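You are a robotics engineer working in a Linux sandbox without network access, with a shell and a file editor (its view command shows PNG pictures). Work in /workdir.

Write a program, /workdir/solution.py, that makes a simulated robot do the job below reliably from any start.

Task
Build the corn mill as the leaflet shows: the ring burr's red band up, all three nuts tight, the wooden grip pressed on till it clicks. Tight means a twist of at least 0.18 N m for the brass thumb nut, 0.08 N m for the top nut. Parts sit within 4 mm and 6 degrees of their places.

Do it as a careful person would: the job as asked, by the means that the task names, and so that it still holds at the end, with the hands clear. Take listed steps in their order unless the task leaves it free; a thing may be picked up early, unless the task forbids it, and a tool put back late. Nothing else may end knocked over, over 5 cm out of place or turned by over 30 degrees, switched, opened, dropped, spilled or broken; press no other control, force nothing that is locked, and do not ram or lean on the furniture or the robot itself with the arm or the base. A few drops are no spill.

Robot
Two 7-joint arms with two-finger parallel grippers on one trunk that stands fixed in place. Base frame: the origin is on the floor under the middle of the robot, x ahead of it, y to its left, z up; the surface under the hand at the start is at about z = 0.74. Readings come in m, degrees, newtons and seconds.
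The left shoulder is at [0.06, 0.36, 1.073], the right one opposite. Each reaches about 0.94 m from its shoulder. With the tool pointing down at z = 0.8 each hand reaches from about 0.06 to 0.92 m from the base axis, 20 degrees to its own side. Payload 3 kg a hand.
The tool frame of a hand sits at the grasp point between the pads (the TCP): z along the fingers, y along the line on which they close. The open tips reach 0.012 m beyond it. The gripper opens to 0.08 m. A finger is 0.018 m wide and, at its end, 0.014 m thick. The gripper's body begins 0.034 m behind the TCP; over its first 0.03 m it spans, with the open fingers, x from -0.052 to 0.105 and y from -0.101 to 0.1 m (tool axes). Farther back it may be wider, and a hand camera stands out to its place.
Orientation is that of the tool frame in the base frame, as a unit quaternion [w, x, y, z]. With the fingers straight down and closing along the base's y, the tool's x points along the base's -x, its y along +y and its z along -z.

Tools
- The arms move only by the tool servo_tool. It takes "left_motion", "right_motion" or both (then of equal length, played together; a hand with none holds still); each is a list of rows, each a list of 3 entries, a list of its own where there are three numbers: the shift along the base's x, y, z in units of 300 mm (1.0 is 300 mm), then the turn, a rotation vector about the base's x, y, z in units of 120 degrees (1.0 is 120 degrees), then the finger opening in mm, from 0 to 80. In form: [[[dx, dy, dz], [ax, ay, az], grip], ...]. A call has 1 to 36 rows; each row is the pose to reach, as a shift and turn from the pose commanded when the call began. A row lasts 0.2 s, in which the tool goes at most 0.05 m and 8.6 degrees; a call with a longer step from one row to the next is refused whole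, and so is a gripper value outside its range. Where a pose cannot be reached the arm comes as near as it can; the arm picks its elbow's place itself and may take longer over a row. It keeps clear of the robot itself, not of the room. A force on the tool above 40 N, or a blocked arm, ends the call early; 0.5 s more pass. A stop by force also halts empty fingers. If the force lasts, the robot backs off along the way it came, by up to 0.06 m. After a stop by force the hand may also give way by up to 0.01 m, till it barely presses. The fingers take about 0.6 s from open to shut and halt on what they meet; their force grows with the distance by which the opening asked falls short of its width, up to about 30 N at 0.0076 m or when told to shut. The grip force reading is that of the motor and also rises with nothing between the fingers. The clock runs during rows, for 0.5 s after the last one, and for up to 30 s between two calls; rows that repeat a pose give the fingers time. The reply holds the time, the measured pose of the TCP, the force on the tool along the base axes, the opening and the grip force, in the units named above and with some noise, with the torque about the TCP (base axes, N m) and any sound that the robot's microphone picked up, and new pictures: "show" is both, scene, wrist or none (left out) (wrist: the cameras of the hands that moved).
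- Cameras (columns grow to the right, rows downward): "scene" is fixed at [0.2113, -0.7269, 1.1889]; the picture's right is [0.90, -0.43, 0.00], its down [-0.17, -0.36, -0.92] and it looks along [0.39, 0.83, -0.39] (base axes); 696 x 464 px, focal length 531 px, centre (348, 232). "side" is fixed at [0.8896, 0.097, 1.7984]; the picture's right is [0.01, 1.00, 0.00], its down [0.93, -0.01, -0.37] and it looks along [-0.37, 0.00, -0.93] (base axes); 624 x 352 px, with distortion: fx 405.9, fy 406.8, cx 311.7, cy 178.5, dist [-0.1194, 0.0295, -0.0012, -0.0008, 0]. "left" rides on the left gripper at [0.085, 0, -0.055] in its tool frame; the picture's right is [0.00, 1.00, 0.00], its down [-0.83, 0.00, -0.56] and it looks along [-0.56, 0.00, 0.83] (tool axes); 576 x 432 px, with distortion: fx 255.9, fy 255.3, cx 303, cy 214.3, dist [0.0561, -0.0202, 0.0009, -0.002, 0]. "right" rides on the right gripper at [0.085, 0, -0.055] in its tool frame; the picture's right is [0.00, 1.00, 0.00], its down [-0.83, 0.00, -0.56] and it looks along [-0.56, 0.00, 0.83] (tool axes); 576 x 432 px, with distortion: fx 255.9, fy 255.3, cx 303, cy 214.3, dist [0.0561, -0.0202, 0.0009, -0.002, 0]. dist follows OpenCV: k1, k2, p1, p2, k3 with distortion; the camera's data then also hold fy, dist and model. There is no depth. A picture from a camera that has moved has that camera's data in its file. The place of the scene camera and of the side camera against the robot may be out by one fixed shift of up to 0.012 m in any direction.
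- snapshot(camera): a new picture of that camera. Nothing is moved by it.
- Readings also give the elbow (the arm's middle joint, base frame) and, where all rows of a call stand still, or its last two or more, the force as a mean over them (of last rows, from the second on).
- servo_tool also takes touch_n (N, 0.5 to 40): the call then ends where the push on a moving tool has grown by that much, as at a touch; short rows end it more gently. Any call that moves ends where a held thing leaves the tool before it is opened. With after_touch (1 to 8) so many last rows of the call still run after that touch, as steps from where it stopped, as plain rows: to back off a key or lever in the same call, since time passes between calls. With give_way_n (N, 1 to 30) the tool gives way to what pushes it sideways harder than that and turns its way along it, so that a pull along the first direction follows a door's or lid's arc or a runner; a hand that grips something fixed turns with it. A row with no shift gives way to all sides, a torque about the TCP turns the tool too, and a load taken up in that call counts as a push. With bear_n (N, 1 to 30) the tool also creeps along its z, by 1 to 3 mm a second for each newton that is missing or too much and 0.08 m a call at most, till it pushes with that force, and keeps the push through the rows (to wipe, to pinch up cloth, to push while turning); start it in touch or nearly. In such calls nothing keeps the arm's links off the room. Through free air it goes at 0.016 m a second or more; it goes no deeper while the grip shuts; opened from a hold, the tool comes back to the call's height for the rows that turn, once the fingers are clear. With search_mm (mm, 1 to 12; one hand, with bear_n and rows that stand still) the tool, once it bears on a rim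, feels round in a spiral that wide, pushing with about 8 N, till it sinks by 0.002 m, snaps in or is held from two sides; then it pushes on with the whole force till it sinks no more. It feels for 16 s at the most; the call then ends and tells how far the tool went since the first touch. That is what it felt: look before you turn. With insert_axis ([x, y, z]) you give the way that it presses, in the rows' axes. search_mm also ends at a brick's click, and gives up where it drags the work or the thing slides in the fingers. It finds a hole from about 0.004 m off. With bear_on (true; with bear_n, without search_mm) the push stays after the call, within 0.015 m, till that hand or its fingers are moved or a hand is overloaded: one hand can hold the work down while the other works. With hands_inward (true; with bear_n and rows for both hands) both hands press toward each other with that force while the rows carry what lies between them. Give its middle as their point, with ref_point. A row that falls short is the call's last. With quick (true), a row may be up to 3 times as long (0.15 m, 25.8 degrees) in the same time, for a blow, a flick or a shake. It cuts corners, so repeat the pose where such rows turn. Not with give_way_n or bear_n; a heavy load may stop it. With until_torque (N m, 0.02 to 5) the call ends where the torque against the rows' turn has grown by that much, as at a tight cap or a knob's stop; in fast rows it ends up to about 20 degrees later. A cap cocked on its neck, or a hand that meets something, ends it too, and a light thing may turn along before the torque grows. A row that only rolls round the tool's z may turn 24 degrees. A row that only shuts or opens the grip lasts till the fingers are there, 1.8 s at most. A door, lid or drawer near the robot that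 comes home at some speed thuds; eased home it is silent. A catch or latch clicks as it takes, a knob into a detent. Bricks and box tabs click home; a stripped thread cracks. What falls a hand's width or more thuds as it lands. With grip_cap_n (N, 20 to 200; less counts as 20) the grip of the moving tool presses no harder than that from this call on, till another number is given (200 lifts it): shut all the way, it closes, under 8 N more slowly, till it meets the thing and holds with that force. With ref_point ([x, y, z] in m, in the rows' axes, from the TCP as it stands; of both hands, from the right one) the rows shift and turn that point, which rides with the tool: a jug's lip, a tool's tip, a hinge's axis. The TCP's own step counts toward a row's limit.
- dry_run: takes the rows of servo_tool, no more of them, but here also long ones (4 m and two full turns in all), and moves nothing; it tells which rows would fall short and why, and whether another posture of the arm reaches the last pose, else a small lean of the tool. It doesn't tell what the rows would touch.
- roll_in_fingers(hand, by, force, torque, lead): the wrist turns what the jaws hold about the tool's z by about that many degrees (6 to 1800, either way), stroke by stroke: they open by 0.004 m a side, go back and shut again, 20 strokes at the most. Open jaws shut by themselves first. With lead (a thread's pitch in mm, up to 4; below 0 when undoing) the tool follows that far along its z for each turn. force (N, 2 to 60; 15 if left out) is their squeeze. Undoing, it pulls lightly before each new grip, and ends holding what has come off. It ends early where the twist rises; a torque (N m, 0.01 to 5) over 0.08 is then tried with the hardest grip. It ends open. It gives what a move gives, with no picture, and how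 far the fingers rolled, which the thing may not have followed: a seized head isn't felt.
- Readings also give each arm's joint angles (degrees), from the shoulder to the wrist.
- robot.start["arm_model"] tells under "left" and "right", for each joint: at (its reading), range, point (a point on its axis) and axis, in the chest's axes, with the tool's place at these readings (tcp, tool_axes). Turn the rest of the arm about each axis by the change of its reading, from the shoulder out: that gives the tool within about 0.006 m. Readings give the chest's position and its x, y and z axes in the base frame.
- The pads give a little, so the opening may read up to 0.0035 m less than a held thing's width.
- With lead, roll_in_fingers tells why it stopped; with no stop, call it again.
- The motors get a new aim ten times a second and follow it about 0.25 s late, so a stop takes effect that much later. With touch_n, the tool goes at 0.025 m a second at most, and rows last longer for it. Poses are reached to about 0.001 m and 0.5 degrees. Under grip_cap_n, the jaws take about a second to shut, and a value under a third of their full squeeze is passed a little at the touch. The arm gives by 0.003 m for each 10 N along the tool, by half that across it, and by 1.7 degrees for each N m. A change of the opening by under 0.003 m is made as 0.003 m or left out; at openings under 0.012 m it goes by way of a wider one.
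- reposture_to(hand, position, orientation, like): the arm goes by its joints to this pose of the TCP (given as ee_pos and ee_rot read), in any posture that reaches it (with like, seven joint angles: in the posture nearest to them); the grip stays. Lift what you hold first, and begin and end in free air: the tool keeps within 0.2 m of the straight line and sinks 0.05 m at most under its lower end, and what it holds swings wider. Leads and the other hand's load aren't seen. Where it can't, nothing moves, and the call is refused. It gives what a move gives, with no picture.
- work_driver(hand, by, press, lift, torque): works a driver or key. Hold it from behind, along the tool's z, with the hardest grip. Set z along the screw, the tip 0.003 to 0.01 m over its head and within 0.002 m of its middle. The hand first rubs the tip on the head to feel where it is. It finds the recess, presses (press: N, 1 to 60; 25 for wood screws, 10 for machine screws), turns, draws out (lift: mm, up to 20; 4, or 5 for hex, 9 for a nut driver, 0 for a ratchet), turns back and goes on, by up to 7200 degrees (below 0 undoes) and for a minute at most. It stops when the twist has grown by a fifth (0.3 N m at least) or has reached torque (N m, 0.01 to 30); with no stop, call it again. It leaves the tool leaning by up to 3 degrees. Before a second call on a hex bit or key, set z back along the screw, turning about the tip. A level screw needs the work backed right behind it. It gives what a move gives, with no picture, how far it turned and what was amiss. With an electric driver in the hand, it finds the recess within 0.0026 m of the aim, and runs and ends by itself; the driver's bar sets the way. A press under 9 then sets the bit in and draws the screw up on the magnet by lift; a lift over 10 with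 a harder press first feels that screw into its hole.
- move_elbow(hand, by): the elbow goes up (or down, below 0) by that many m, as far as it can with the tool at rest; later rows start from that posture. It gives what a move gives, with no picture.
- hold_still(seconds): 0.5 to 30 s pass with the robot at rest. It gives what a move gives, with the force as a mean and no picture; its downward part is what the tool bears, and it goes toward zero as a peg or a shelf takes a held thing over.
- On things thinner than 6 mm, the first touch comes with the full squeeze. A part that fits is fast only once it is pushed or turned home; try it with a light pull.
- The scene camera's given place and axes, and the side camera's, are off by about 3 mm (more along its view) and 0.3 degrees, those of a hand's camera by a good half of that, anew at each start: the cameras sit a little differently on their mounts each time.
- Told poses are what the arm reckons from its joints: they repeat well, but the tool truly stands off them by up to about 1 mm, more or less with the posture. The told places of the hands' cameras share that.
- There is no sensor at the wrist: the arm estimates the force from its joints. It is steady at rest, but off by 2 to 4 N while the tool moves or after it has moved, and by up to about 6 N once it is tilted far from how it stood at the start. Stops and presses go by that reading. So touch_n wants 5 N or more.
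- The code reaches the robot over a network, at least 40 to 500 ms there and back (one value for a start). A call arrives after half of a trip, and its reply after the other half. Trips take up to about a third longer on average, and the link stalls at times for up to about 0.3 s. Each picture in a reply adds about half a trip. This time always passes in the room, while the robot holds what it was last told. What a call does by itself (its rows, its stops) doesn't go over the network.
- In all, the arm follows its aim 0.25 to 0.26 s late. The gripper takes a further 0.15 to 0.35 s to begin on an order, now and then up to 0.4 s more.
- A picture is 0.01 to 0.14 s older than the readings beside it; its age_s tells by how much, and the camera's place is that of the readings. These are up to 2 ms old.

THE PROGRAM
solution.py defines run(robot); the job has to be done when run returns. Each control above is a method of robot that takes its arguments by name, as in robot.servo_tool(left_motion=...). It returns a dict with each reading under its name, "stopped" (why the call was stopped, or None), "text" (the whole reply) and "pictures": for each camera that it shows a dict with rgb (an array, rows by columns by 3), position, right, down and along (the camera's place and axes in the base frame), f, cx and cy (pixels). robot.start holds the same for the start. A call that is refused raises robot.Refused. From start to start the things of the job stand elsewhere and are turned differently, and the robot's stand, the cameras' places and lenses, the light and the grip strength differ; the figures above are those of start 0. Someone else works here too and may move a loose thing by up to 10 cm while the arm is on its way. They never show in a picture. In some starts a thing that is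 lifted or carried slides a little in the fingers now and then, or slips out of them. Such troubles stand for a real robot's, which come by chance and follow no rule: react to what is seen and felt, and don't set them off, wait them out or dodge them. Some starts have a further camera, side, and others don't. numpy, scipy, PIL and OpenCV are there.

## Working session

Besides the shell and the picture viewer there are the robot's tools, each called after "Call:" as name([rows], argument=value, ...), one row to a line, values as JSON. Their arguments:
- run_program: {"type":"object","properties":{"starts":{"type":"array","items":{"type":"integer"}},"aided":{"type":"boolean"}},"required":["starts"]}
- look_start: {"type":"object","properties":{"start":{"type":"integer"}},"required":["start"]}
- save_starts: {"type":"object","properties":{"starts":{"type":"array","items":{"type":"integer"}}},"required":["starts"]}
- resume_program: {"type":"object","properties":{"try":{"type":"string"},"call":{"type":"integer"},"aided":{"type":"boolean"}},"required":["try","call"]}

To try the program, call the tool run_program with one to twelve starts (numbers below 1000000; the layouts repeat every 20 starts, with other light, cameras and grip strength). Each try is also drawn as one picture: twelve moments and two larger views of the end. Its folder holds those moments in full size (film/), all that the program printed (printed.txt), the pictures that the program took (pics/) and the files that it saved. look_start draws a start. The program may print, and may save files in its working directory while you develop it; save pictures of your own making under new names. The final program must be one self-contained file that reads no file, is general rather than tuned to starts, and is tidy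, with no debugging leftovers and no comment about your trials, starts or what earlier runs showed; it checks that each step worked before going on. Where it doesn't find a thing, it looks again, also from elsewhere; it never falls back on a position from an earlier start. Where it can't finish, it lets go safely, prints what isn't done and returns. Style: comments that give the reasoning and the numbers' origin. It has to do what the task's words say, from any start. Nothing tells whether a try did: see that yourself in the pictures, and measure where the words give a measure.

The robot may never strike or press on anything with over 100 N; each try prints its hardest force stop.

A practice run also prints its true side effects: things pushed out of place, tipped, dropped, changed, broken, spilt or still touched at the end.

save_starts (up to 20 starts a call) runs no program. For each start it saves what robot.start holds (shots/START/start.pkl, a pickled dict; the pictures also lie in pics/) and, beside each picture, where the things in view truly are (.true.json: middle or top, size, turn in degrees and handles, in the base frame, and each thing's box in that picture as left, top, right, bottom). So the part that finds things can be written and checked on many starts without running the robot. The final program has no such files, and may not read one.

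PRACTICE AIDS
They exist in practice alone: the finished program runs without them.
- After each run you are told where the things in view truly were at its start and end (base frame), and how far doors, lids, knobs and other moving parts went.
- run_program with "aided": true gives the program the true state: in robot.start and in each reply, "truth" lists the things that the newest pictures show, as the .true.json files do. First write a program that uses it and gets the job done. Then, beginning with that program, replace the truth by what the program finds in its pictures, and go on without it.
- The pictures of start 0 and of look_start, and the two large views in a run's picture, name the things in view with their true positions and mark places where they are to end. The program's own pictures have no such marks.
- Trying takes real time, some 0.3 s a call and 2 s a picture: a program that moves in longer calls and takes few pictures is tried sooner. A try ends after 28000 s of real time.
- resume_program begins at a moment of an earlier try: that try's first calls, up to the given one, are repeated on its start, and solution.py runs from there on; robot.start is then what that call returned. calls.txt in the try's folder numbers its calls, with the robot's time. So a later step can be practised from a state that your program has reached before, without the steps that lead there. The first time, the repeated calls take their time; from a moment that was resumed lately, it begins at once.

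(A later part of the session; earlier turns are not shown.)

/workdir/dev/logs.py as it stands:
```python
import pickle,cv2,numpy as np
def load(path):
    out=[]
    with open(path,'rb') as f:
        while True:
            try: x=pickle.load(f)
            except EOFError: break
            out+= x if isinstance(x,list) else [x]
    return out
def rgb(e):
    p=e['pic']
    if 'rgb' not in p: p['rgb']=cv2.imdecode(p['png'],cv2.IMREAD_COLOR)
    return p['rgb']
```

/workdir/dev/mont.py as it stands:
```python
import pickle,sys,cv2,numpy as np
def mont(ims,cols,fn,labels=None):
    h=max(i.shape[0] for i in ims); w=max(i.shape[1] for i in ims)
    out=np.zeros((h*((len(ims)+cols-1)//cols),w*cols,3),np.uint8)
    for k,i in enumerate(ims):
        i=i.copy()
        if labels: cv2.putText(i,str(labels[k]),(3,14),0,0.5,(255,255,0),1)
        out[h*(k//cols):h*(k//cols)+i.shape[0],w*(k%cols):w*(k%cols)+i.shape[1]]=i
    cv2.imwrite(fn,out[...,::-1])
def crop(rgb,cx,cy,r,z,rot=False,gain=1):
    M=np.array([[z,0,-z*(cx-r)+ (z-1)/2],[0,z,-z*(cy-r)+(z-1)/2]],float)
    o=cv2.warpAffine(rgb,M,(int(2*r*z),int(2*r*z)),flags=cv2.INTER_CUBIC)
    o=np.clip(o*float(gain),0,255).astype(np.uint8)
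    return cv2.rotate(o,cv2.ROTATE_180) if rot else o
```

```bash
cd /workdir; cat src/g_porter.py
```

```text
# ---------------------------------------------------------------- finding, taking and putting down loose parts

@dataclass(eq=False)
class Hold:
    """A way to take a part."""
    width: float  # what the opening then reads, mm
    tool: np.ndarray  # the tool's pose in the part's axes
    cost: float = 0.0

    @property
    def opening(self):
        """For the way down to the part. Fingers that only press on it are shut all along."""
        return self.width and self.width + 14


@dataclass
class Plan:
    cost: float
    hold: Hold
    pick: Option
    place: Option = None


HOVER, NEAR = 60, 28  # mm over the hold: from where the hand looks at a part before it takes it
ABOVE_MILL = TABLE + 215 * MM  # the spindle's top is at 193 mm


def cheapest(plans):
    return min(plans, key=lambda plan: plan.cost, default=None)


class Porter:
    def __init__(self, robot, things, mill):
        readings = dict(robot.start)
        self.robot, self.things, self.mill = robot, things, mill
        self.arms = [Arm(robot, side, readings) for side in ("left", "right")]
        self.eyes = Eyes(robot, self.arms, things)
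        self.planner = Planner(self.arms, things, mill)
        self.tries = Counter()  # how often an arm, a hold or a view has been tried in this step
        self.slid = Counter()  # how often a hand has slid each thing over the table

    # -------- looking

    def survey(self, leaflet, wall):
        """Each hand looks at its half of the table twice, from well above the leaflet's top (0.27 m)."""
        views = {arm: [] for arm in self.arms}
        for x, y, z, tilt in ((0.45, 0.28, 1.18, 40), (0.56, 0.22, 1.20, 15)):  # the camera's place
            for arm, sign in zip(self.arms, (1, -1)):
                arm.set_grip(80)
                tool = moved(hand_down(0, tilt), [x, y * sign, z]) @ shift(*-self.eyes.mounts[arm][:3, 3] / MM)
                self.planner.hop(arm, arm.kinematics.easiest(tool))
            for arm in self.arms:
                views[arm].append((self.eyes.shoot(arm), arm.pose))
        for arm in self.arms:
            self.eyes.calibrate(arm, [self.robot.start["pictures"][arm.side]] + [shot for shot, _ in views[arm]])
        pictures = [self.eyes.develop(arm, *view) for arm in self.arms for view in views[arm]]
        bare, viewed = map_table(pictures)
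        self.eyes.table = find_table(bare, viewed)
        wall.pose = on_table(self.eyes.table[1, 0], 0)
        leaflet.pose = self.eyes.measure(leaflet, find_leaflet(bare, self.eyes.table), pictures, 9, (-1.5, 0, 1.5)).pose
        wall.lost = leaflet.lost = False
        self.eyes.search(self.missing(), pictures)

    def missing(self):
        return [thing for thing in self.things if thing.lost and thing.tint]

    def view(self, point, distance, tilts=(30, 10)):
        """A picture of a point, from a side that a hand gets to well; None if there is none."""
        ahead = apply(self.eyes.mounts[self.arms[0]], np.array([0, 0, distance]))
        hands = [hand_down(yaw, tilt) for yaw in range(0, 360, 45) for tilt in tilts]
        options = self.planner.options(self.arms, [[moved(hand, point - apply(hand, ahead))] for hand in hands], 80)
        if not options:
            return None
        best = min(options, key=lambda option: option.cost + 2 * self.tries["view", option.number])
        self.tries["view", best.number] += 1
        self.planner.start(best)
        best.arm.set_grip(80)
        return self.eyes.look(best.arm)

    def find(self, thing):
        """Looks for a lost thing where it was last, and then all over the table."""
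        low, high = self.eyes.table
        places = [np.array([x, y, TABLE]) for x in (low[0] + 0.18, high[0] - 0.25)
                  for y in np.linspace(low[1] + 0.15, high[1] - 0.15, 4)]
        if thing.pose is not None:
            last = np.r_[thing.pose[:2, 3], TABLE]
            places = [last] + sorted(places, key=lambda place: np.linalg.norm(place - last))
        for place in places:
            picture = self.view(place, 0.36) if thing.lost else None
            if picture:
                self.eyes.search(self.missing(), [picture])
        if thing.lost:
            raise Trouble(f"the {thing.name} is nowhere to be seen")

    def locate(self, part, picture):
        """Measures a part and what it stands on."""
        if part.root is self.mill:
            self.eyes.measure_mill(self.mill, picture)
        else:
            self.eyes.confirm(part.root, picture)
        if part.base and part.shape is SPINDLE and not part.root.lost:
            self.eyes.measure_pin(part, picture)

    # -------- choosing an arm, a hold and a way

    def movable(self, *but):
        """The things on the table that a hand can move out of the way."""
        roots = [thing.root for thing in self.planner.standing() if thing.holds]
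        return [root for root in roots if not root.lost and root not in [self.mill, *(thing.root for thing in but)]]

    def picks(self, part, hold, arms, onward=lambda tool: [], waiting=(), load=None):
        """Plans to get down to a part. `onward` gives the poses that the hand has to go on to from there."""
        tools = [part.pose @ twist @ hold.tool for twist in part.turns]
        ways = [[raised(tool, HOVER), raised(tool, NEAR), tool, *onward(tool)] for tool in tools]
        options = self.planner.options(arms, ways, hold.opening, load, [part], self.movable(part, *waiting))
        return [Plan(option.cost + hold.cost + self.tries[option.arm, hold] + self.tries[option.arm], hold, option)
                for option in options]

    def plan_carry(self, part, way, twists):
        """The best arm and hold to pick a part up and to take it along a way, twisted about its axis as suits."""
        plans = []
        for hold in sorted(part.holds, key=lambda hold: hold.cost):
            if plans and cheapest(plans).cost < hold.cost + 1.5:
                break
            ways = [[pose @ twist @ hold.tool for pose in way] for twist in twists]
            places = self.planner.options(self.arms, ways, hold.width + 8, (part.shape, inverse(hold.tool)), [part],
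                                          self.movable(part))
            for plan in self.picks(part, hold, {place.arm for place in places}) if places else ():
                place = next(place for place in places if place.arm is plan.pick.arm)
                plans.append(Plan(plan.cost + place.cost, hold, plan.pick, place))
        return cheapest(plans)

    def plan_slide(self, part, spots, waiting=()):
        """The best way to slide a part straight to one of some spots, which are given best first."""
        holds = [hold for hold in part.slides if self.picks(part, hold, self.arms, waiting=waiting)]
        middle, plans = apply(part.pose, part.shape.middle), []
        for spot in spots if holds else ():
            offset = np.r_[spot - middle[:2], 0]
            path = [moved(part.pose, share * offset) for share in np.linspace(0, 1, 12)]
            if min(self.planner.room(part.shape, pose, [part, *self.movable()]) for pose in path) > 3 * MM:
                plans += [plan for hold in holds for plan in self.picks(
                    part, hold, self.arms, lambda tool: [moved(tool, offset)], waiting, (part.shape, inverse(hold.tool)))]
            if plans and (cheapest(plans).cost < 10 or len(plans) > 40):
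                break
        return cheapest(plans)

    def free_spots(self, part, keep_clear, toll=0.15):
        """Places on the table for a part's middle, the best first: roomy, near, and well within both arms' reach.

        `toll` is how much room a longer way has to gain.
        """
        low, high = self.eyes.table
        points = CELLS[::4, ::4].reshape(-1, 3) + UP * 20 * MM
        placed = [(thing.shape, thing.pose) for thing in self.planner.standing([part])] + list(keep_clear)
        room = np.min([shape.distance(apply(inverse(pose), points)) for shape, pose in placed]
                      + [*(points[:, :2] - low).T, *(high - points[:, :2]).T], 0) - part.shape.radius
        cost = (toll * np.linalg.norm(points - part.pose[:3, 3], axis=1) - np.minimum(room, 0.09)
                + 0.3 * np.maximum(0, np.linalg.norm((points[:, :2] - [0.55, 0]) * [2, 1], axis=1) - 0.3))
        spots = []
        for point in points[np.argsort(cost)][room[np.argsort(cost)] > 10 * MM, :2]:
            if all(np.linalg.norm(point - spot) > 50 * MM for spot in spots):
                spots.append(point)
        return spots

    # -------- handling

    def surround(self, part, plan):
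        """Takes the open fingers down to a part, and looks twice on the way: someone may have moved things."""
        arm, hold = plan.pick.arm, plan.hold
        self.tries.update([arm, (arm, hold)])
        part.pose = planned = part.pose @ part.turns[plan.pick.number]
        arm.set_grip(hold.opening)
        self.planner.start(plan.pick)
        for height in (NEAR, 4):
            picture = self.eyes.look(arm)
            self.locate(part, picture)
            self.eyes.review(picture, part.root)
            if part.root.lost or gap(part.pose, planned) > 10 * MM:
                self.tries.subtract([arm, (arm, hold)])
                raise Trouble(f"the {part.name} isn't where it was")
            tool = part.pose @ hold.tool
            if self.planner.rate([arm.pose, tool], hold.opening - 1, ignore=[part])[0] == np.inf:
                raise Trouble(f"there is no room beside the {part.name}")
            if arm.advance(raised(tool, height), 5) > 4:
                raise Trouble(f"the hand met something on its way to the {part.name}")
        arm.move(tool, 2)

    def pinch(self, part, plan):
        """Shuts the fingers on a part; their opening tells whether they got it."""
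        arm = plan.pick.arm
        self.surround(part, plan)
        arm.set_grip(0)
        if not -5 < arm.opening - plan.hold.width < 3:  # the pads give by up to 3.5 mm
            arm.set_grip(plan.hold.opening)
            part.root.lost = part.root is not self.mill
            raise Trouble(f"the fingers didn't get the {part.name}")
        return arm

    def take(self, part, plan):
        """Lifts a part. A look before that tells how it sits in the fingers, as its height is still known."""
        arm = self.pinch(part, plan)
        if part.base is None:
            found = self.eyes.measure(part, part.pose, [self.eyes.look(arm)], 4)
            part.pose = found.pose if found.support > FOUND else part.pose
        lift = max(HOVER, (ABOVE_MILL - part.pose[2, 3]) / MM if part.root is self.mill else 0)
        part.ride_on(arm)
        arm.held = part
        arm.move(raised(arm.pose, lift), 15)
        return arm

    def slide(self, part, plan):
        arm = self.pinch(part, plan)
        offset = plan.pick.way[-1][:3, 3] - plan.pick.way[-2][:3, 3]
        arm.move(moved(arm.pose, offset), 8)
        part.pose = moved(part.pose, offset)
        self.slid[part] += 1
        arm.set_grip(plan.hold.opening)
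        arm.move(raised(arm.pose, HOVER))
        self.eyes.confirm(part, self.eyes.look(arm))

    def put_down(self, arm, keep_clear=()):
        """Sets the held part down on a free spot, or back into its stand."""
        part, opening = arm.held, arm.opening + 8
        centred = shift(*-part.shape.middle[:2] / MM)
        choices = [[part.stand.pose @ shift(z=6) @ twist for twist in part.turns]] if part.stand else (
            [on_table(*spot, yaw) @ centred for yaw in range(0, 360, 30)] for spot in self.free_spots(part, keep_clear))
        for poses in choices:
            ways = [[raised(pose, height) @ inverse(part.offset) for height in (HOVER, 0)] for pose in poses]
            options = self.planner.options([arm], ways, opening, None if part.stand else (part.shape, part.offset))
            if options:
                pose = poses[options[0].number]
                self.planner.start(options[0])
                if not arm.lower(raised(pose, -1), 2 if part.stand else 0):
                    raise Trouble(f"the {part.name} can't be put down there")
                arm.let_go(opening, part.stand)
                part.pose = pose
                arm.move(raised(arm.pose, HOVER))
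                self.locate(part, self.eyes.look(arm))
                return
        raise Trouble(f"there is no place to put the {part.name} down")

    def set_aside(self, part, keep_clear=(), waiting=()):
        """Moves a part to a roomy spot. `waiting` are the parts for whose sake that is done."""
        lift = cheapest(plan for hold in part.holds for plan in self.picks(part, hold, self.arms, waiting=waiting))
        toll = 0.9 / 3 ** self.slid[part]  # a short slide first; if that didn't help, a longer one
        plan = lift or self.plan_slide(part, self.free_spots(part, keep_clear, toll), waiting)
        if plan is None:
            raise Trouble(f"no hand gets at the {part.name}")
        self.clear(plan.pick.blockers, [*keep_clear, *plan.pick.sweep], [*waiting, part])
        if lift:
            self.put_down(self.take(part, plan), keep_clear)
        else:
            self.slide(part, plan)

    def clear(self, blockers, keep_clear, waiting):
        for blocker in dict.fromkeys(blockers):
            self.set_aside(blocker, keep_clear, waiting)

    def fetch(self, part, way, twists):
        """Brings a part to the start of a way, after clearing that. Gives the arm and the part's twist on the way."""
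        for _ in range(5):
            self.find(part.root)
            plan = self.plan_carry(part, way, twists)
            if plan is None:  # it can't be held as needed where it stands
                self.set_aside(part)
            elif blockers := plan.pick.blockers + plan.place.blockers:
                self.clear(blockers[:1], plan.pick.sweep + plan.place.sweep, [])
            else:
                arm = self.take(part, plan)
                self.planner.travel(arm, plan.place.joints)
                return arm, twists[plan.place.number]
        raise Trouble(f"no hand can fit the {part.name}")

    def recover(self):
        """After trouble the hands rise clear, and what they hold goes back on the table."""
        for arm in self.arms:
            if not arm.held and arm.grip == 0 and arm.opening > 1.5:
                arm.set_grip(arm.opening + 14)
            low = (ABOVE_MILL - (arm.held or arm).pose[2, 3]) / MM
            if low > 0:
                arm.move(raised(arm.pose, low), touch_n=15)
            if arm.held:
                self.put_down(arm)
```

```bash
cd /workdir; cat src/h_job.py
```

```text
# ---------------------------------------------------------------- the job

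def hold(width, z, x=0, y=0, yaw=0, tilt=0, cost=0.0):
    return Hold(width, shift(x, y, z) @ hand_down(yaw, tilt), cost)


def round_holds(width, z):
    """For a small round part. Right beside the mill, the leaflet or the arms' columns, the hand has to lean."""
    return [hold(width, z, tilt=tilt, cost=cost) for tilt, cost in ((0, 0), (20, 2.5), (-20, 4), (35, 4.5), (10, 5))]


def presses(top, xs=(0,), y=0, yaws=(90,)):
    """The shut finger tips aim 2.5 mm under a part's top, which presses with 5 to 10 N: enough to slide it."""
    return [hold(0, top - 2.5 + reach, x, y, yaw, tilt, cost=abs(x) / 25 + abs(tilt) / 10)
            for x in xs for yaw in yaws for tilt, reach in ((0, 12), (-20, 14.3), (30, 14.9))]


@dataclass
class Seat:
    """Where a part goes: down along the axis of a pin. Heights are in mm, in the pin's axes."""
    pin: Thing
    entry: float  # where the part first meets the pin
    height: float  # where it comes to rest
    short: float = 0  # the hand would hit the mill on the last mm, so the part is let go this much higher
    slack: float = 3  # how far off its seat it may seem


class Job(Porter):
    """The steps of the leaflet."""

    def __init__(self, robot):
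        self.leaflet, self.wall = Thing("leaflet", LEAFLET, symmetry=360), Thing("wall", WALL)
        body = Thing("mill body", BODY, (0.34, -0.28), 360)
        self.posts = [Thing("post", POST, base=body, offset=shift(x, 0, 85)) for x in (-POST_X, POST_X)]
        # The drawer is held near its front, with the palm leaning away from the body.
        self.drawer = Thing("drawer", DRAWER, (0.27, -0.42), 360, [
            hold(55.4, 22, y=y, yaw=yaw, tilt=tilt, cost=(y - 25 + abs(abs(tilt) - 15)) / 20)
            for y in (25, 40) for yaw, tilt in ((90, -15), (-90, 15), (-90, 25), (90, -10))],
            presses(36, y=-3, yaws=(0, 180)))
        self.block = Thing("peg block", PEG_BLOCK, (0.24, -0.35), 90, slides=[hold(7.8, 121)])  # by the spindle
        self.block_home = None
        # The spindle's hexagon stands square to its block, so its turn is known but for 30 degrees.
        self.spindle = Thing("spindle", SPINDLE, None, 30, [hold(7.8, 115)], base=self.block, offset=shift(z=6))
        # Burrs and hopper go far down the spindle. With the hand tilted, that passes between the palm and the camera.
        self.cone = Thing("cone burr", CONE, (0.01, -0.02), 0, [hold(22.1, 30, tilt=t) for t in (48, 45, 42, 0)])
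        self.ring = Thing("ring burr", RING, (0.03, -0.04), 0, [hold(53.5, 28, tilt=t) for t in (45, 42, 0)])
        self.hopper = Thing("hopper", HOPPER, (0.52, -0.45), 0,
                            [hold(3.6, 54, y=y, tilt=tilt) for y in (47.2, -47.2) for tilt in (40, 0)])
        self.bridge = Thing("bridge", BRIDGE, (-0.22, -0.21), 180,
                            [hold(21.8, 14, x, cost=abs(x) / 8) for x in (0, 32, -32)], presses(12, (0, 50, -50)))
        self.thumb_nuts = [Thing("thumb nut", THUMB_NUT, (0.28, -0.97), 0, round_holds(24.7, 17)) for _ in self.posts]
        self.spacer = Thing("spacer", SPACER, (0.04, -0.09), 0, round_holds(18.2, 17))
        self.crank = Thing("crank", CRANK, (0.86, -0.13), 360, [hold(15.3, 13.5, x=32, yaw=yaw) for yaw in (0, 180)],
                           presses(10, (32,), yaws=(90, -90)))
        self.peg = Thing("crank's peg", PEG, base=self.crank, offset=shift(CRANK_ARM))
        self.top_nut = Thing("top nut", TOP_NUT, (0.04, -0.05), 0, round_holds(25, 19))
        self.grip = Thing("grip", GRIP, (0.26, -0.39), 0, round_holds(26.8, 30))
        # The large and striking things are sought first.
        super().__init__(robot, [self.leaflet, self.wall, body, *self.posts, self.drawer, self.block, self.spindle,
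                                 self.hopper, self.bridge, self.crank, *self.thumb_nuts, self.grip, self.ring,
                                 self.cone, self.spacer, self.top_nut], body)

    def steps(self):
        body, spindle, stack = self.mill, self.spindle, self.stack
        yield "find the parts", self.find_all
        yield "put the drawer in", self.insert_drawer
        yield "push the drawer home", self.push_drawer
        yield "put the peg block back", self.return_block
        yield "fit the spindle", partial(stack, spindle, Seat(body, 65, 50, slack=5))
        # Seen from straight above, the small cone's height shows only roughly.
        yield "fit the cone burr", partial(stack, self.cone, Seat(spindle, 143, 18, short=12, slack=12))
        yield "fit the ring burr", partial(stack, self.ring, Seat(body, 193, 67, short=9))
        yield "fit the hopper", partial(stack, self.hopper, Seat(body, 193, 87))
        yield "fit the bridge", partial(stack, self.bridge, Seat(body, 161, 138, short=11), Seat(spindle, 143, 122))
        for nut, post in zip(self.thumb_nuts, self.posts):
            yield "put a thumb nut on", partial(stack, nut, Seat(post, 76, 71, slack=4))
            yield "tighten that thumb nut", partial(self.tighten_thumb_nut, nut)
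        yield "fit the spacer", partial(stack, self.spacer, Seat(spindle, 143, 100))
        yield "fit the crank", partial(stack, self.crank, Seat(spindle, 143, 120))
        yield "put the top nut on", partial(stack, self.top_nut, Seat(spindle, 143, 136.5, slack=4))
        yield "tighten the top nut", self.tighten_top_nut
        yield "point the crank along the bridge", self.point_crank
        yield "put the grip on", partial(stack, self.grip, Seat(self.peg, 21.3, 13, slack=4))
        yield "press the grip home", self.press_grip

    def find_all(self):
        if self.wall.lost:
            self.survey(self.leaflet, self.wall)
        for thing in self.missing():
            self.find(thing)
        self.block_home = self.block.pose

    def return_block(self):
        """If the block had to make way for the drawer, it goes back while the spindle still gives a hold."""
        for _ in range(3):
            self.find(self.block)
            if not self.slid[self.block] or gap(self.block.pose, self.block_home) < 25 * MM:
                return
            if plan := self.plan_slide(self.block, [self.block_home[:2, 3]]):
                self.clear(plan.pick.blockers, plan.pick.sweep, [self.block])
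                self.slide(self.block, plan)
        raise Trouble("the peg block isn't back in its place")

    # -------- the drawer

    def drawer_at(self, y, z=14.0):
        """A pose of the drawer before or in the body. Home is at y = -58; its runners are at z = 14."""
        return self.mill.pose @ shift(0, y, z)

    def check_drawer(self, picture, y):
        """Measures the drawer, which should be in as far as y. Tells by how many mm it isn't."""
        self.eyes.measure_mill(self.mill, picture)
        self.drawer.pose = self.drawer_at(y + 4)
        found = self.eyes.measure_rise(self.drawer, picture, self.mill.pose[:3, 1] * (-140 - y) * MM)
        if found.support < FOUND:
            raise Trouble("the drawer doesn't show in its opening")
        self.drawer.pose = found.pose
        return y - self.drawer.offset[1, 3] / MM

    def insert_drawer(self):
        """Held by its sides, the drawer goes in by 40 mm before the palm nears the body; there it lies safely."""
        drawer = self.drawer
        arm, _ = self.fetch(drawer, [self.drawer_at(-172, 70), self.drawer_at(-172), self.drawer_at(-108)], [np.eye(4)])
        picture = self.eyes.look(arm)
        self.eyes.measure_mill(self.mill, picture)
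        self.eyes.review(picture, self.mill)
        for z in (15.3, 14, 16.5):  # the opening is 2.7 mm higher than the drawer
            arm.put(self.drawer_at(-164, 24), 5, touch_n=TOUCH)
            self.aim(arm, self.mill)
            arm.lower(self.drawer_at(-164, z), searches=0)
            arm.advance(self.drawer_at(-115, z) @ inverse(drawer.offset))
            if gap(drawer.pose, self.drawer_at(-115, z)) < 8 * MM:
                break
            arm.put(self.drawer_at(-164, z), 5)
        else:
            raise Trouble("the drawer doesn't go into its opening")
        arm.let_go(arm.opening + 10, self.mill)
        drawer.pose = self.drawer_at(-115)
        arm.move(raised(arm.pose, 45), 15)

    def push_drawer(self):
        """The fingers push the front on both sides of the knob; they touch it with the tool 24 mm before the drawer."""
        start = self.drawer.offset[1, 3] / MM - 40
        stations = [(start, 90), (start, 38), (-80, 38)]
        hands = [hand_down(yaw, tilt) for yaw, tilt in ((90, -15), (-90, 15), (-90, 25), (90, -10))]
        options = self.planner.options(self.arms, [[self.drawer_at(*at) @ hand for at in stations] for hand in hands],
                                       30, ignore=[self.drawer])
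        if not options:
            raise Trouble("no hand gets at the drawer's front")
        arm, hand = options[0].arm, hands[options[0].number]
        self.planner.start(options[0])
        arm.set_grip(30)
        self.eyes.measure_mill(self.mill, self.eyes.look(arm))
        if arm.advance(self.drawer_at(start, 38) @ hand) > 3:
            arm.move(self.drawer_at(start, 90) @ hand)
            self.check_drawer(self.eyes.look(arm), -115)
            raise Trouble("the hand met something before the drawer")
        if arm.advance(self.drawer_at(-88, 38) @ hand) < 3:  # the last mm go slowly, so that it comes home gently
            arm.move(self.drawer_at(-79, 38) @ hand, 1.5, touch_n=TOUCH)
        arm.move(moved(arm.pose, -15 * MM * self.mill.pose[:3, 1]))
        arm.move(self.drawer_at(-110, 90) @ hand)
        self.drawer.pose = self.drawer_at(-58)
        if self.check_drawer(self.eyes.look(arm), -58) > 2.5:
            raise Trouble("the drawer isn't home")

    # -------- parts that go onto a pin

    def aim(self, arm, pin):
        """Measures the mill, the held part and the pin in one picture, so that the camera's errors cancel."""
        picture = self.eyes.look(arm)
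        self.eyes.measure_mill(self.mill, picture)
        self.eyes.measure_load(arm.held, picture)
        if pin is self.peg:
            self.eyes.measure_crank(self.crank, picture)
        elif pin is not self.mill and not self.eyes.measure_pin(pin, picture):
            # The part hides the pin's top. For a look, the hand steps aside with a bar, and back with a round part.
            hand, side = hand_shape(round(arm.opening)), arm.pose[:3, 1]
            steps = [side, -side] if arm.held.symmetry else [np.cross(side, UP)]
            arm.move(max((moved(arm.pose, 25 * MM * step) for step in steps),
                         key=lambda tool: self.planner.room(hand, tool)), touch_n=TOUCH)
            self.eyes.measure_pin(pin, self.eyes.look(arm))

    def turn_in_crank(self, arm, seat):
        """The crank's hexagon has some 15 degrees of play each way, so few tries meet the spindle's."""
        for yaw in (0, 30, 15, -15):
            axis = moved(seat.pin.pose, np.r_[(self.crank.pose - seat.pin.pose @ shift(z=131))[:2, 3], 0])
            arm.put(axis @ shift(z=132) @ turn("z", yaw), 5)
            if arm.lower(axis @ shift(z=seat.height - 1) @ turn("z", yaw), searches=0):
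                arm.put(spun(self.crank.pose, -yaw, self.crank.pose[:3, 3]), 5)
                return True
            arm.move(raised(arm.pose, 2))
        return False

    def thread(self, arm, seats, twist):
        """Takes the held part from above a pin down to its seat."""
        part = arm.held
        self.aim(arm, seats[0].pin)
        for seat in seats:
            def at(height, seat=seat):
                return seat.pin.pose @ shift(z=height) @ twist

            if arm.put(at(seat.entry + 4), 5, touch_n=TOUCH + 2):
                raise Trouble(f"the {part.name} met something over the mill")
            arm.put(between(part.pose, at(seat.entry + 4), 0.5))  # the joints stick a little, and then overshoot
            if part is self.crank:
                done = arm.lower(at(132)) and self.turn_in_crank(arm, seat)
            else:
                done = arm.lower(at(seat.height + (seat.short or -1)))
            if not done:
                raise Trouble(f"the {part.name} doesn't go down")

    def check_seat(self, arm, part, seat):
        """Sees that a part sits where it should: from where the hand is, and in doubt from other sides."""
        fits = []
        for count in range(3):
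            picture = self.view(part.pose[:3, 3], 0.2, (10, -10)) if count else self.eyes.look(arm)
            if picture:
                self.eyes.measure_mill(self.mill, picture)
                self.eyes.measure_pin(self.spindle, picture)
                fits.append(self.eyes.measure_rise(part, picture, UP * (seat.entry - seat.height) * MM))
                if fits[-1].support > SEATED and fits[-1].pose[2, 3] - part.pose[2, 3] < seat.slack * MM:
                    return
        found = max(fits, key=support_of)
        if found.support < FOUND:
            part.lose()
            raise Trouble(f"the {part.name} doesn't show on the mill")
        part.pose = found.pose
        raise Trouble(f"the {part.name} hangs over its seat")

    @staticmethod
    def retreat(arm):
        arm.move(raised(arm.pose, max(45, (ABOVE_MILL - arm.pose[2, 3]) / MM)), 15)

    def stack(self, part, seat, *before):
        """Fits a part onto a pin; `before` is another pin that it has to pass first."""
        seats = [*before, seat]
        way = [each.pin.pose @ shift(z=z) for each in seats for z in (each.entry + 4, each.height + each.short)]
        arm, twist = self.fetch(part, [raised(way[0], 21), *way], part.turns)
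        opening = arm.opening + 8
        with suppress(Slip):  # what slips out over its pin may well land on its seat
            self.thread(arm, seats, twist)
        arm.held = None
        arm.set_grip(opening)
        part.base, part.offset, part.lost = seat.pin, shift(z=seat.height), False
        if part is self.bridge:
            part.offset = part.offset @ twist
        if part is self.crank:
            part.offset = part.offset @ turn("y", 4)  # it droops till its end lies on the thumb nut
        self.retreat(arm)
        self.check_seat(arm, part, seat)

    # -------- nuts and grip

    def reach(self, part, sweep=0):
        """Takes upright open fingers round a part on the mill, with room to roll clockwise by so many degrees."""
        plan = cheapest(self.picks(part, part.holds[0], self.arms,
                                   lambda tool: [tool @ turn("z", roll) for roll in range(30, sweep + 1, 30)]))
        if plan is None:
            raise Trouble(f"no hand gets at the {part.name} on the mill")
        self.surround(part, plan)
        return plan.pick.arm, plan.hold

    def centre_on(self, arm, nut, hold):
        """Sees how far down a nut is, and centres the open fingers on it. Gives its height on its pin in mm."""
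        picture = self.eyes.look(arm)
        self.eyes.measure_mill(self.mill, picture)
        found = self.eyes.measure_rise(nut, picture, -UP * 4 * MM)
        if found.support < FOUND:
            raise Trouble(f"the {nut.name} doesn't show between the fingers")
        nut.offset = shift(z=(inverse(nut.base.pose) @ found.pose)[2, 3] / MM)
        arm.move(moved(hand_down(yaw_of(arm.pose) + 180), found.pose[:3, 3] + UP * hold.tool[2, 3]))
        return nut.offset[2, 3] / MM

    def tighten_thumb_nut(self, nut):
        """Six turns of 1 mm take it down to the bridge. The wrist's twist is a rough reading, hence 0.25 N m."""
        arm, hold = self.reach(nut, 150)
        for _ in range(7):
            text = arm.call("roll_in_fingers", hand=arm.side, by=720, force=30, lead=1.0, torque=0.25)["text"]
            arm.set_grip(hold.opening)
            slips_at = re.search(r"slip, at about ([\d.]+)", text)
            firm = "rose to the torque" in text or slips_at and float(slips_at[1]) > 0.2
            if self.centre_on(arm, nut, hold) < 67.5 and firm:
                nut.offset = shift(z=65)
                self.retreat(arm)
                return
        raise Trouble("the thumb nut doesn't get tight")

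    @staticmethod
    def stroke(arm, degrees, press=0.0):
        """Shuts, turns the top nut clockwise and opens again, pressing it down by so many mm of the arm's give."""
        arm.set_grip(0)
        arm.nudge(-UP * press)
        arm.roll(degrees, sink=bool(press) * degrees / 360)
        arm.nudge(UP * press)
        arm.set_grip(36)
        arm.roll(-degrees)

    def hard_stroke(self, arm):
        """A stroke of 50 degrees with 25 N down and 16 N toward the mill's front, where its base is longest.

        The fingers close along the sideways push, as they couldn't hold both by friction, and lean with it. Either
        force brakes the spindle by about 0.003 N m a newton. Tells that brake's twist.
        """
        front = -self.mill.pose[:3, 1]
        lead = (yaw_of(arm.pose) - yaw_of(self.mill.pose) - 25) % 180
        arm.roll(lead)
        arm.servo([(np.zeros(3), 3 * np.cross(UP, front))])
        free = arm.force
        arm.set_grip(0)
        arm.press(-25 * UP, free)
        arm.press(-25 * UP + 16 * front, free)
        with suppress(Trouble):  # a stop by force only leaves the brake weak
            arm.roll(50, 6, sink=1.7)  # the pads creep down the nut meanwhile
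        brake = 0.003 * (arm.force - free) @ (UP - front)
        arm.press(-15 * UP, free)
        arm.press(np.zeros(3), free)
        arm.set_grip(36)
        arm.roll(-lead - 50)
        return brake

    def crank_bearing(self, arm):
        """Degrees from the mill's x to the crank. The nut hides it when it points away, so the hand rolls to see."""
        for roll in (0, 120, 240):
            arm.roll(roll)
            shows = self.eyes.measure_crank(self.crank, self.eyes.look(arm))
            arm.roll(-roll)
            if shows:
                return yaw_of(inverse(self.mill.pose) @ self.crank.pose)
        raise Trouble("the crank doesn't show on the spindle")

    def tighten_top_nut(self):
        """The spindle turns freely, and the crank's hexagon slips under 0.08 N m; but pressed, the spindle is braked
        in its bearings. The nut is as tight as that brake is strong once it takes the crank along."""
        nut = self.top_nut
        arm, hold = self.reach(nut, 240)
        height, bearing = self.centre_on(arm, nut, hold), self.crank_bearing(arm)
        for _ in range(12):  # six turns of 1 mm take it down to the crank, at 130 mm
            for _ in range(3 if height > 133.5 else 1):
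                self.stroke(arm, 240, 3.5)
            height, before, bearing = self.centre_on(arm, nut, hold), bearing, self.crank_bearing(arm)
            if abs(wrap(bearing - before)) > 30 and height < 133.5:
                break
        proofs = 0
        for _ in range(8):  # the brake's strength wavers, and the nut keeps the best of it
            brake = self.hard_stroke(arm)
            height, before, bearing = self.centre_on(arm, nut, hold), bearing, self.crank_bearing(arm)
            proofs += brake > 0.1 and wrap(before - bearing) > 15 and height < 133.5
            if proofs == 3:
                nut.offset = shift(z=130)
                return self.retreat(arm)
        raise Trouble("the top nut doesn't get tight")

    def point_crank(self):
        """Turned on by its nut, the crank goes back over the thumb nut, which bears it when the grip is pressed on."""
        arm, hold = self.reach(self.top_nut, 240)
        for _ in range(10):
            self.centre_on(arm, self.top_nut, hold)
            bearing = self.crank_bearing(arm)
            if abs(bearing) < 4:
                self.top_nut.offset = shift(z=130)
                return self.retreat(arm)
            left = bearing % 360
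            self.stroke(arm, min(240, left - 15 if left > 40 else left))
        raise Trouble("the crank doesn't stop over the thumb nut")

    def press_grip(self):
        """It snaps on at 15 to 18 N; at 30 N the fingers would slide on it."""
        arm, hold = self.reach(self.grip)
        free, arm.clicked = arm.push, False
        arm.set_grip(0)
        for force in (22, 28):
            arm.stay(15, bear_n=force)
            if arm.clicked:
                break
        arm.unload(free)
        arm.set_grip(hold.width + 8)
        self.retreat(arm)
        if not arm.clicked:
            raise Trouble("the grip didn't click")
        self.grip.offset = shift(z=10)
        self.check_seat(arm, self.grip, Seat(self.peg, 21.3, 10))

    # -------- the whole

    def attempt(self, step):
        """Does a step, and after trouble tries it again. Gives the last trouble if it stays undone."""
        trouble = None
        self.tries.clear()
        for _ in range(8):
            try:
                if trouble:
                    self.recover()
                    if self.mill.pose is not None:
                        self.find(self.mill)
                step()
                return None
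            except Trouble as newest:
                trouble = newest
                print(f"Trouble: {trouble}.")
        return trouble

    def clear_hands(self):
        self.recover()
        for arm in self.arms:
            self.planner.park(arm)


def run(robot):
    job = Job(robot)
    steps = list(job.steps())
    for number, (name, step) in enumerate(steps):
        if trouble := job.attempt(step):
            print(f"Stopped, as {trouble}. Not done: {', '.join(name for name, _ in steps[number:])}.")
            break
    else:
        print("The mill is built.")
    job.attempt(job.clear_hands)
```

```bash
cd /workdir; cat dev/n.py | head -60; cat dev/re2.py; cat dev/lib.py; cat dev/hooks.py
```

```text
import sys,re
# usage: n.py run from to [-v]   (call numbers); hides travel and snapshots unless -v
a,b=int(sys.argv[2]),int(sys.argv[3]); n=0
for l in open('/workdir/runs/%s/notes.txt'%sys.argv[1]):
    m=re.match(r'#(\d+)',l)
    if m: n=int(m.group(1))
    if not a<=n<=b: continue
    if '-v' not in sys.argv and m and (' snap ' in l or (' repo ' in l and '[\'' not in l)): continue
    if '-e' in sys.argv and m and not re.search("stopped|heard|search_mm",l): continue
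    l=re.sub(r'\[\s+','[',l.rstrip()); l=re.sub(r'  +',' ',l); l=re.sub(r'(serv|snap|repo|roll) (\S*>)?(\w+>\w+)',r'\3',l); l=l.replace('stopped: stopped in ','').replace(" lean 0.0","").replace("{'touch_n': 6}","T6")
    print(l[:260])
import os
os.environ['OMP_NUM_THREADS']=os.environ['OPENBLAS_NUM_THREADS']='1'
from lib import *
import io,time
TRUE_NAME = {'drawer': 'meal drawer', 'hopper': 'copper hopper', 'thumb nut': 'brass thumb nut', 'grip': 'wooden grip', 'leaflet': 'mill leaflet'}
def thaw(data):
    class Loader(pickle.Unpickler):
        def persistent_load(self,key): return None if key in('robot','none') else SOL.__dict__[key[6:]]
    return Loader(io.BytesIO(data)).load()
_L={}
def log(run):
    if run not in _L: _L[run]={e['n']:e for e in load('/workdir/runs/%s/log.pkl'%run) if e['n']}
    return _L[run]
def at(run,n):
    L=log(run); e=L[max(k for k in L if k<=n)]; J=thaw(e['job']); arm=next(a for a in J.arms if a.side==e['hand']); rgb(e)
    return J,arm,J.eyes.develop(arm,e['pic'],arm.pose),e
def truth(e,thing,pose=None):
    pose=thing.pose if pose is None else pose
    ts=[t for t in e['truth'] or [] if t['name']==TRUE_NAME.get(thing.name,thing.name)]
    return min(ts,key=lambda t:np.linalg.norm(np.array(t['centre'])-pose[:3,3])) if ts else None
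def err(e,thing,pose=None):
    pose=thing.pose if pose is None else pose; t=truth(e,thing,pose)
    if t is None: return np.full(3,np.nan)
    mid=np.array([0,0,thing.shape.middle[2]]); return (apply(pose,mid)-apply(true_pose(t),mid))/MM
def show(J,P,things,full=True,z=1):
    return overlay(P,[(t.shape,t.pose,J.eyes.covers(t,t.pose)) for t in things],z=z if full else 430,box=(288,216,288) if full else None)[72*z:-72*z] if full else overlay(P,[(t.shape,t.pose,J.eyes.covers(t,t.pose)) for t in things],z=430)
import sys,glob,types,pickle,os
sys.path.insert(0,'/workdir/dev')
_m=types.ModuleType('sol'); sys.modules['sol']=_m
for _f in sorted(glob.glob('/workdir/src/*.py')):
    exec(compile(open(_f).read(),_f,'exec'),_m.__dict__)
globals().update({k:v for k,v in _m.__dict__.items() if not k.startswith('__')})
SOL=_m
from logs import load,rgb
from mont import mont,crop
np.set_printoptions(suppress=True,precision=2,linewidth=200)
SHAPES = {'mill body': BODY, 'meal drawer': DRAWER, 'spindle': SPINDLE, 'cone burr': CONE, 'ring burr': RING, 'copper hopper': HOPPER, 'bridge': BRIDGE,
          'brass thumb nut': THUMB_NUT, 'spacer': SPACER, 'crank': CRANK, 'top nut': TOP_NUT, 'wooden grip': GRIP, 'peg block': PEG_BLOCK, 'mill leaflet': LEAFLET}
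OFFSET = {'mill body': shift(0, 22.5), 'meal drawer': shift(0, -33), 'crank': shift(-38), 'mill leaflet': shift(0, -96.5)}
def true_pose(t):
    return moved(turn('z', t['yaw']), [*t['centre'][:2], t['foot_top_z'][0]]) @ OFFSET.get(t['name'], np.eye(4))
STARTS=[101,103,111,124,135,147,157,169,178,199]
NOMINAL=np.eye(4); NOMINAL[:3,:3]=np.array([[0,1,0],[-0.827,0,-0.5623],[-0.5623,0,0.827]]).T; NOMINAL[:3,:3]=Rotation.from_matrix(NOMINAL[:3,:3]).as_matrix(); NOMINAL[:3,3]=[0.085,0,-0.055]
def told(p):
    T=np.eye(4); T[:3,:3]=Rotation.from_matrix(np.array([p['right'],p['down'],p['along']]).T).as_matrix(); T[:3,3]=p['position']; return T
def pic(e,mount=None,held=True):
    rgb(e); p=e['pic']
    if e['hand'] not in('left','right'): return Picture(p,told(p))
    cov=[(finger_shape(round(e['w'])),e['pose'])]
    if held and e['held']: cov.append((SHAPES[e['held']],e['pose']@e['in_hand']))
    return Picture(p,e['pose']@(NOMINAL if mount is None else mount),cov)
def overlay(P,items,z=3,box=None,gain=1.0):
    """items: (shape,pose,covers)"""
    os_=[(Outline(P,s,T,c,4),T) for s,T,c in items]
    if box is None:
        px=np.vstack([o.draw(T)[0] for o,T in os_ if len(o)]); c=(px.min(0)+px.max(0))/2; r=(px.max(0)-px.min(0)).max()/2+6
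    else: c,r=np.array(box[:2]),box[2]
    if z>40: z=z/(2*r)
    im=crop(np.clip(P.rgb*gain,0,255).astype(np.uint8),c[0],c[1],r,z)
    for o,T in os_:
        if not len(o): continue
        px,n=o.draw(T); off,cl=o.find(T,2)
        for p,a,b in zip(px,off,cl):
            q=((p-(c-r))*z+(z-1)/2)
            cv2.circle(im,tuple(np.rint(q*16).astype(int)),18,(0,255,0) if b>0.4 and abs(a)<0.7 else (255,0,255),-1,cv2.LINE_AA,4)
    return im


# ---------------------------------------------------------------- development hooks (not in the final program)
import io, os, pickle, sys, time, traceback
np.set_printoptions(suppress=True, precision=1, linewidth=220, floatmode='fixed')
NOTE = open('notes.txt', 'w')
_print = print
def note(*a): _print(*a, file=NOTE, flush=True)
def print(*a): _print('#%d' % DEV['n'], *a); note('PRINT', *a)
DEV = dict(n=0, job=None, truth=[], step=0, picture=None)
SHAPE_NAMES = {id(v): k for k, v in list(globals().items()) if isinstance(v, Shape)}
TRUE_NAME = {'drawer': 'meal drawer', 'hopper': 'copper hopper', 'thumb nut': 'brass thumb nut', 'grip': 'wooden grip', 'leaflet': 'mill leaflet'}
TRUE_OFFSET = {'mill body': shift(0, 22.5), 'meal drawer': shift(0, -33), 'crank': shift(-38), 'mill leaflet': shift(0, -96.5)}

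class Saver(pickle.Pickler):
    def persistent_id(self, o):
        if isinstance(o, Shape): return 'shape:' + SHAPE_NAMES[id(o)]
        if isinstance(o, Spy): return 'robot'
        if isinstance(o, type) and o.__name__ in ('Job', 'Arm', 'Thing', 'Hold', 'Eyes', 'Planner', 'Kinematics', 'Seat'): return 'shape:' + o.__name__
        if isinstance(o, dict) and o is DEV['job'].arms[0].readings.get('pictures'): return 'none'
def freeze(job):
    b = io.BytesIO(); Saver(b).dump(job); return b.getvalue()
def thaw(data, robot):
    class Loader(pickle.Unpickler):
        def persistent_load(self, key): return robot if key == 'robot' else None if key == 'none' else globals()[key[6:]]
    return Loader(io.BytesIO(data)).load()
def stack_names():
    return '>'.join(f.name for f in traceback.extract_stack() if f.filename == traceback.extract_stack()[-1].filename and f.name not in (
        'call', 'servo', 'attempt', 'move', 'put', 'run', 'spied', 'record', 'stack_names', 'wrapped', 'logged', 'stay', 'shoot', '<genexpr>', 'step_logged', 'hop'))
def body_frame():
    mill = DEV['job'].mill
    return np.eye(4) if mill.pose is None else inverse(mill.pose)

class Spy:
    def __init__(self, robot): self.robot, self.start, self.Refused = robot, robot.start, robot.Refused
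    def __getattr__(self, control):
        def spied(**a):
            side = a.get('hand') or a.get('camera') or ('left' if 'left_motion' in a else 'right' if 'right_motion' in a else None)
            try: r = getattr(self.robot, control)(**a)
            except self.Refused as e:
                note('REFUSED', control, side, stack_names(), e); raise
            DEV['n'] += 1
            try: record(side, a, {**DEV['job'].arms[0].readings, 'truth': None, 'pictures': None, **r})
            except Exception: note('HOOK', traceback.format_exc())
            return r
        def record(side, a, r):
            if r.get('truth') and r['pictures']: DEV['truth'] = r['truth']
            if control == 'hold_still' and a['seconds'] == 0.5: return r
            B = body_frame(); line = '#%d t%.0f %s %s' % (DEV['n'], r['t'], control[:4], stack_names())
            if side in ('left', 'right'):
                R = Rotation.from_quat(np.roll(r[side + '_ee_rot'], -1)).as_matrix(); Rb = B[:3, :3] @ R
                line += ' %s p%s yaw %.0f lean %.0f F%s w%.1f' % (side[0], apply(B, np.array(r[side + '_ee_pos'])) / MM, math.degrees(math.atan2(-Rb[0, 1], Rb[1, 1])), math.degrees(math.acos(min(1, -R[2, 2]))),
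                        B[:3, :3] @ r[side + '_contact_force'], r[side + '_gripper_width'] / MM)
                if control[:4] in ('repo', 'roll'): line += ' q%s' % np.round(r[side + '_joint angles']).astype(int)
            opts = {k: v for k, v in a.items() if 'motion' not in k and k not in ('hand', 'position', 'orientation', 'like', 'camera', 'insert_axis')}
            extra = [l.replace("the force on the tool changed by as much as was asked; the commanded pose now lies on the row's line, as far along as the tool got", 'TOUCH')
                     for l in r['text'].split('\n') if l and not l.startswith(('t:', 'chest', 'left_', 'right_', 'left joints', 'right joints', 'truth'))]
            note(line, opts or '', extra or '')
            if control == 'snapshot':
                pic = dict(r['pictures'][side]); pic['png'] = cv2.imencode('.png', pic.pop('rgb'))[1]
                with open('log.pkl', 'ab') as f:
                    pickle.dump(dict(n=DEV['n'], where=stack_names(), hand=side, pic=pic, truth=r.get('truth'), job=freeze(DEV['job'])), f)
            return r
        return spied

def versus(thing, pose=None):
    """belief in the body's frame, and its error against the truth"""
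    pose = thing.pose if pose is None else pose
    if pose is None: return '%s ?' % thing.name
    P = body_frame() @ pose if thing is not DEV['job'].mill else pose
    text = '%s%s %s yaw %.1f lean %.1f' % (thing.name, ' LOST' if thing.lost else '', P[:3, 3] / MM, yaw_of(P), lean_of(P))
    ts = [t for t in DEV['truth'] if t['name'] == TRUE_NAME.get(thing.name, thing.name)]
    if ts:
        t = min(ts, key=lambda t: np.linalg.norm(np.array(t['centre']) - pose[:3, 3]))
        T = moved(turn('z', t['yaw']), [*t['centre'][:2], t['foot_top_z'][0]]) @ TRUE_OFFSET.get(t['name'], np.eye(4))
        mid = np.array([0, 0, thing.shape.middle[2]])
        e = body_frame()[:3, :3] @ (apply(pose, mid) - apply(T, mid)) / MM
        text += ' ERR%s%s' % (e, '!!' if np.linalg.norm(e) > 3 else '')
        if thing.symmetry: text += ' dyaw %.1f' % wrap(yaw_of(pose) - t['yaw'], thing.symmetry)
        if t.get('tilt', 0) > 1.5: text += ' truetilt %.0f' % t['tilt']
        if 'nut' in thing.name or thing.name in ('spindle', 'crank'): text += ' trueyaw %.1f' % t['yaw']
    return text
def watch(name):
    inner = getattr(Eyes, name)
    def wrapped(self, thing, *a, **k):
        t0 = time.process_time(); DEV['supports'] = outer = DEV.get('supports', []); DEV['supports'] = mine = []
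        try:
            r = inner(self, thing, *a, **k); return r
        finally:
            DEV['supports'] = outer + mine if len(traceback.extract_stack()) and stack_names().endswith(('measure_mill', 'review')) else []
            if not stack_names().endswith('measure_mill'):
                r = locals().get('r')
                note('     ', name, versus(thing, r.pose if isinstance(r, Fit) else None), 'sup', ' '.join(mine[-4:]), '(%.1fs)' % (time.process_time() - t0))
    setattr(Eyes, name, wrapped)
for _n in ('confirm', 'measure_mill', 'measure_pin', 'measure_load', 'measure_rise', 'measure_crank'): watch(_n)
_fit = fit
def fit(*a, **k):
    r = _fit(*a, **k); DEV.setdefault('supports', []).append('%.2f/%d' % (r.support, r.points)); return r
_search = Eyes.search
def search(self, wanted, pictures):
    t0 = time.process_time(); _search(self, wanted, pictures)
    for t in wanted: note('      search', versus(t))
    note('      search took %.0fs' % (time.process_time() - t0))
Eyes.search = search
_surround = Porter.surround
def logged(self, part, plan):
    note('  PLAN', part.name, plan.pick.arm.side, 'hold', (part.holds + part.slides if type(part.holds) is type(part.slides) else [*part.holds, *part.slides]).index(plan.hold), 'cost %.1f' % plan.cost)
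    _surround(self, part, plan)
Porter.surround = logged

def run(robot):
    robot = Spy(robot); first = 0
    if robot.start['t'] > 1:
        spec = open('/workdir/dev/resume.txt').read().split()
        state = pickle.load(open('/workdir/runs/%s/state_%s.pkl' % tuple(spec[:2]), 'rb'))
        job = thaw(state['job'], robot); first = state['step']; DEV['n'] = int(spec[1]); last = int(spec[2]) if len(spec) > 2 else 99
        job.arms[0].readings.update(robot.start)
    else:
        job = Job(robot); last = int(open('/workdir/dev/last.txt').read()) if os.path.exists('/workdir/dev/last.txt') else 99
        with open('log.pkl', 'ab') as f: pickle.dump(dict(n=0, where='start', start={k: v for k, v in robot.start.items()}), f)
    DEV['job'] = job; DEV['truth'] = robot.start.get('truth', [])
    steps = list(job.steps())
    for number, (name, step) in list(enumerate(steps))[first:last + 1]:
        note('==== STEP %d %s at call %d cpu %.0f' % (number, name, DEV['n'], time.process_time()))
        pickle.dump(dict(job=freeze(job), step=number), open('state_%d.pkl' % DEV['n'], 'wb'))
        if trouble := job.attempt(step):
            print(f"Stopped, as {trouble}. Not done: {', '.join(name for name, _ in steps[number:])}.")
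            break
    else:
        print("The mill is built.")
    job.attempt(job.clear_hands)
    note('==== END cpu %.0f' % time.process_time())
```

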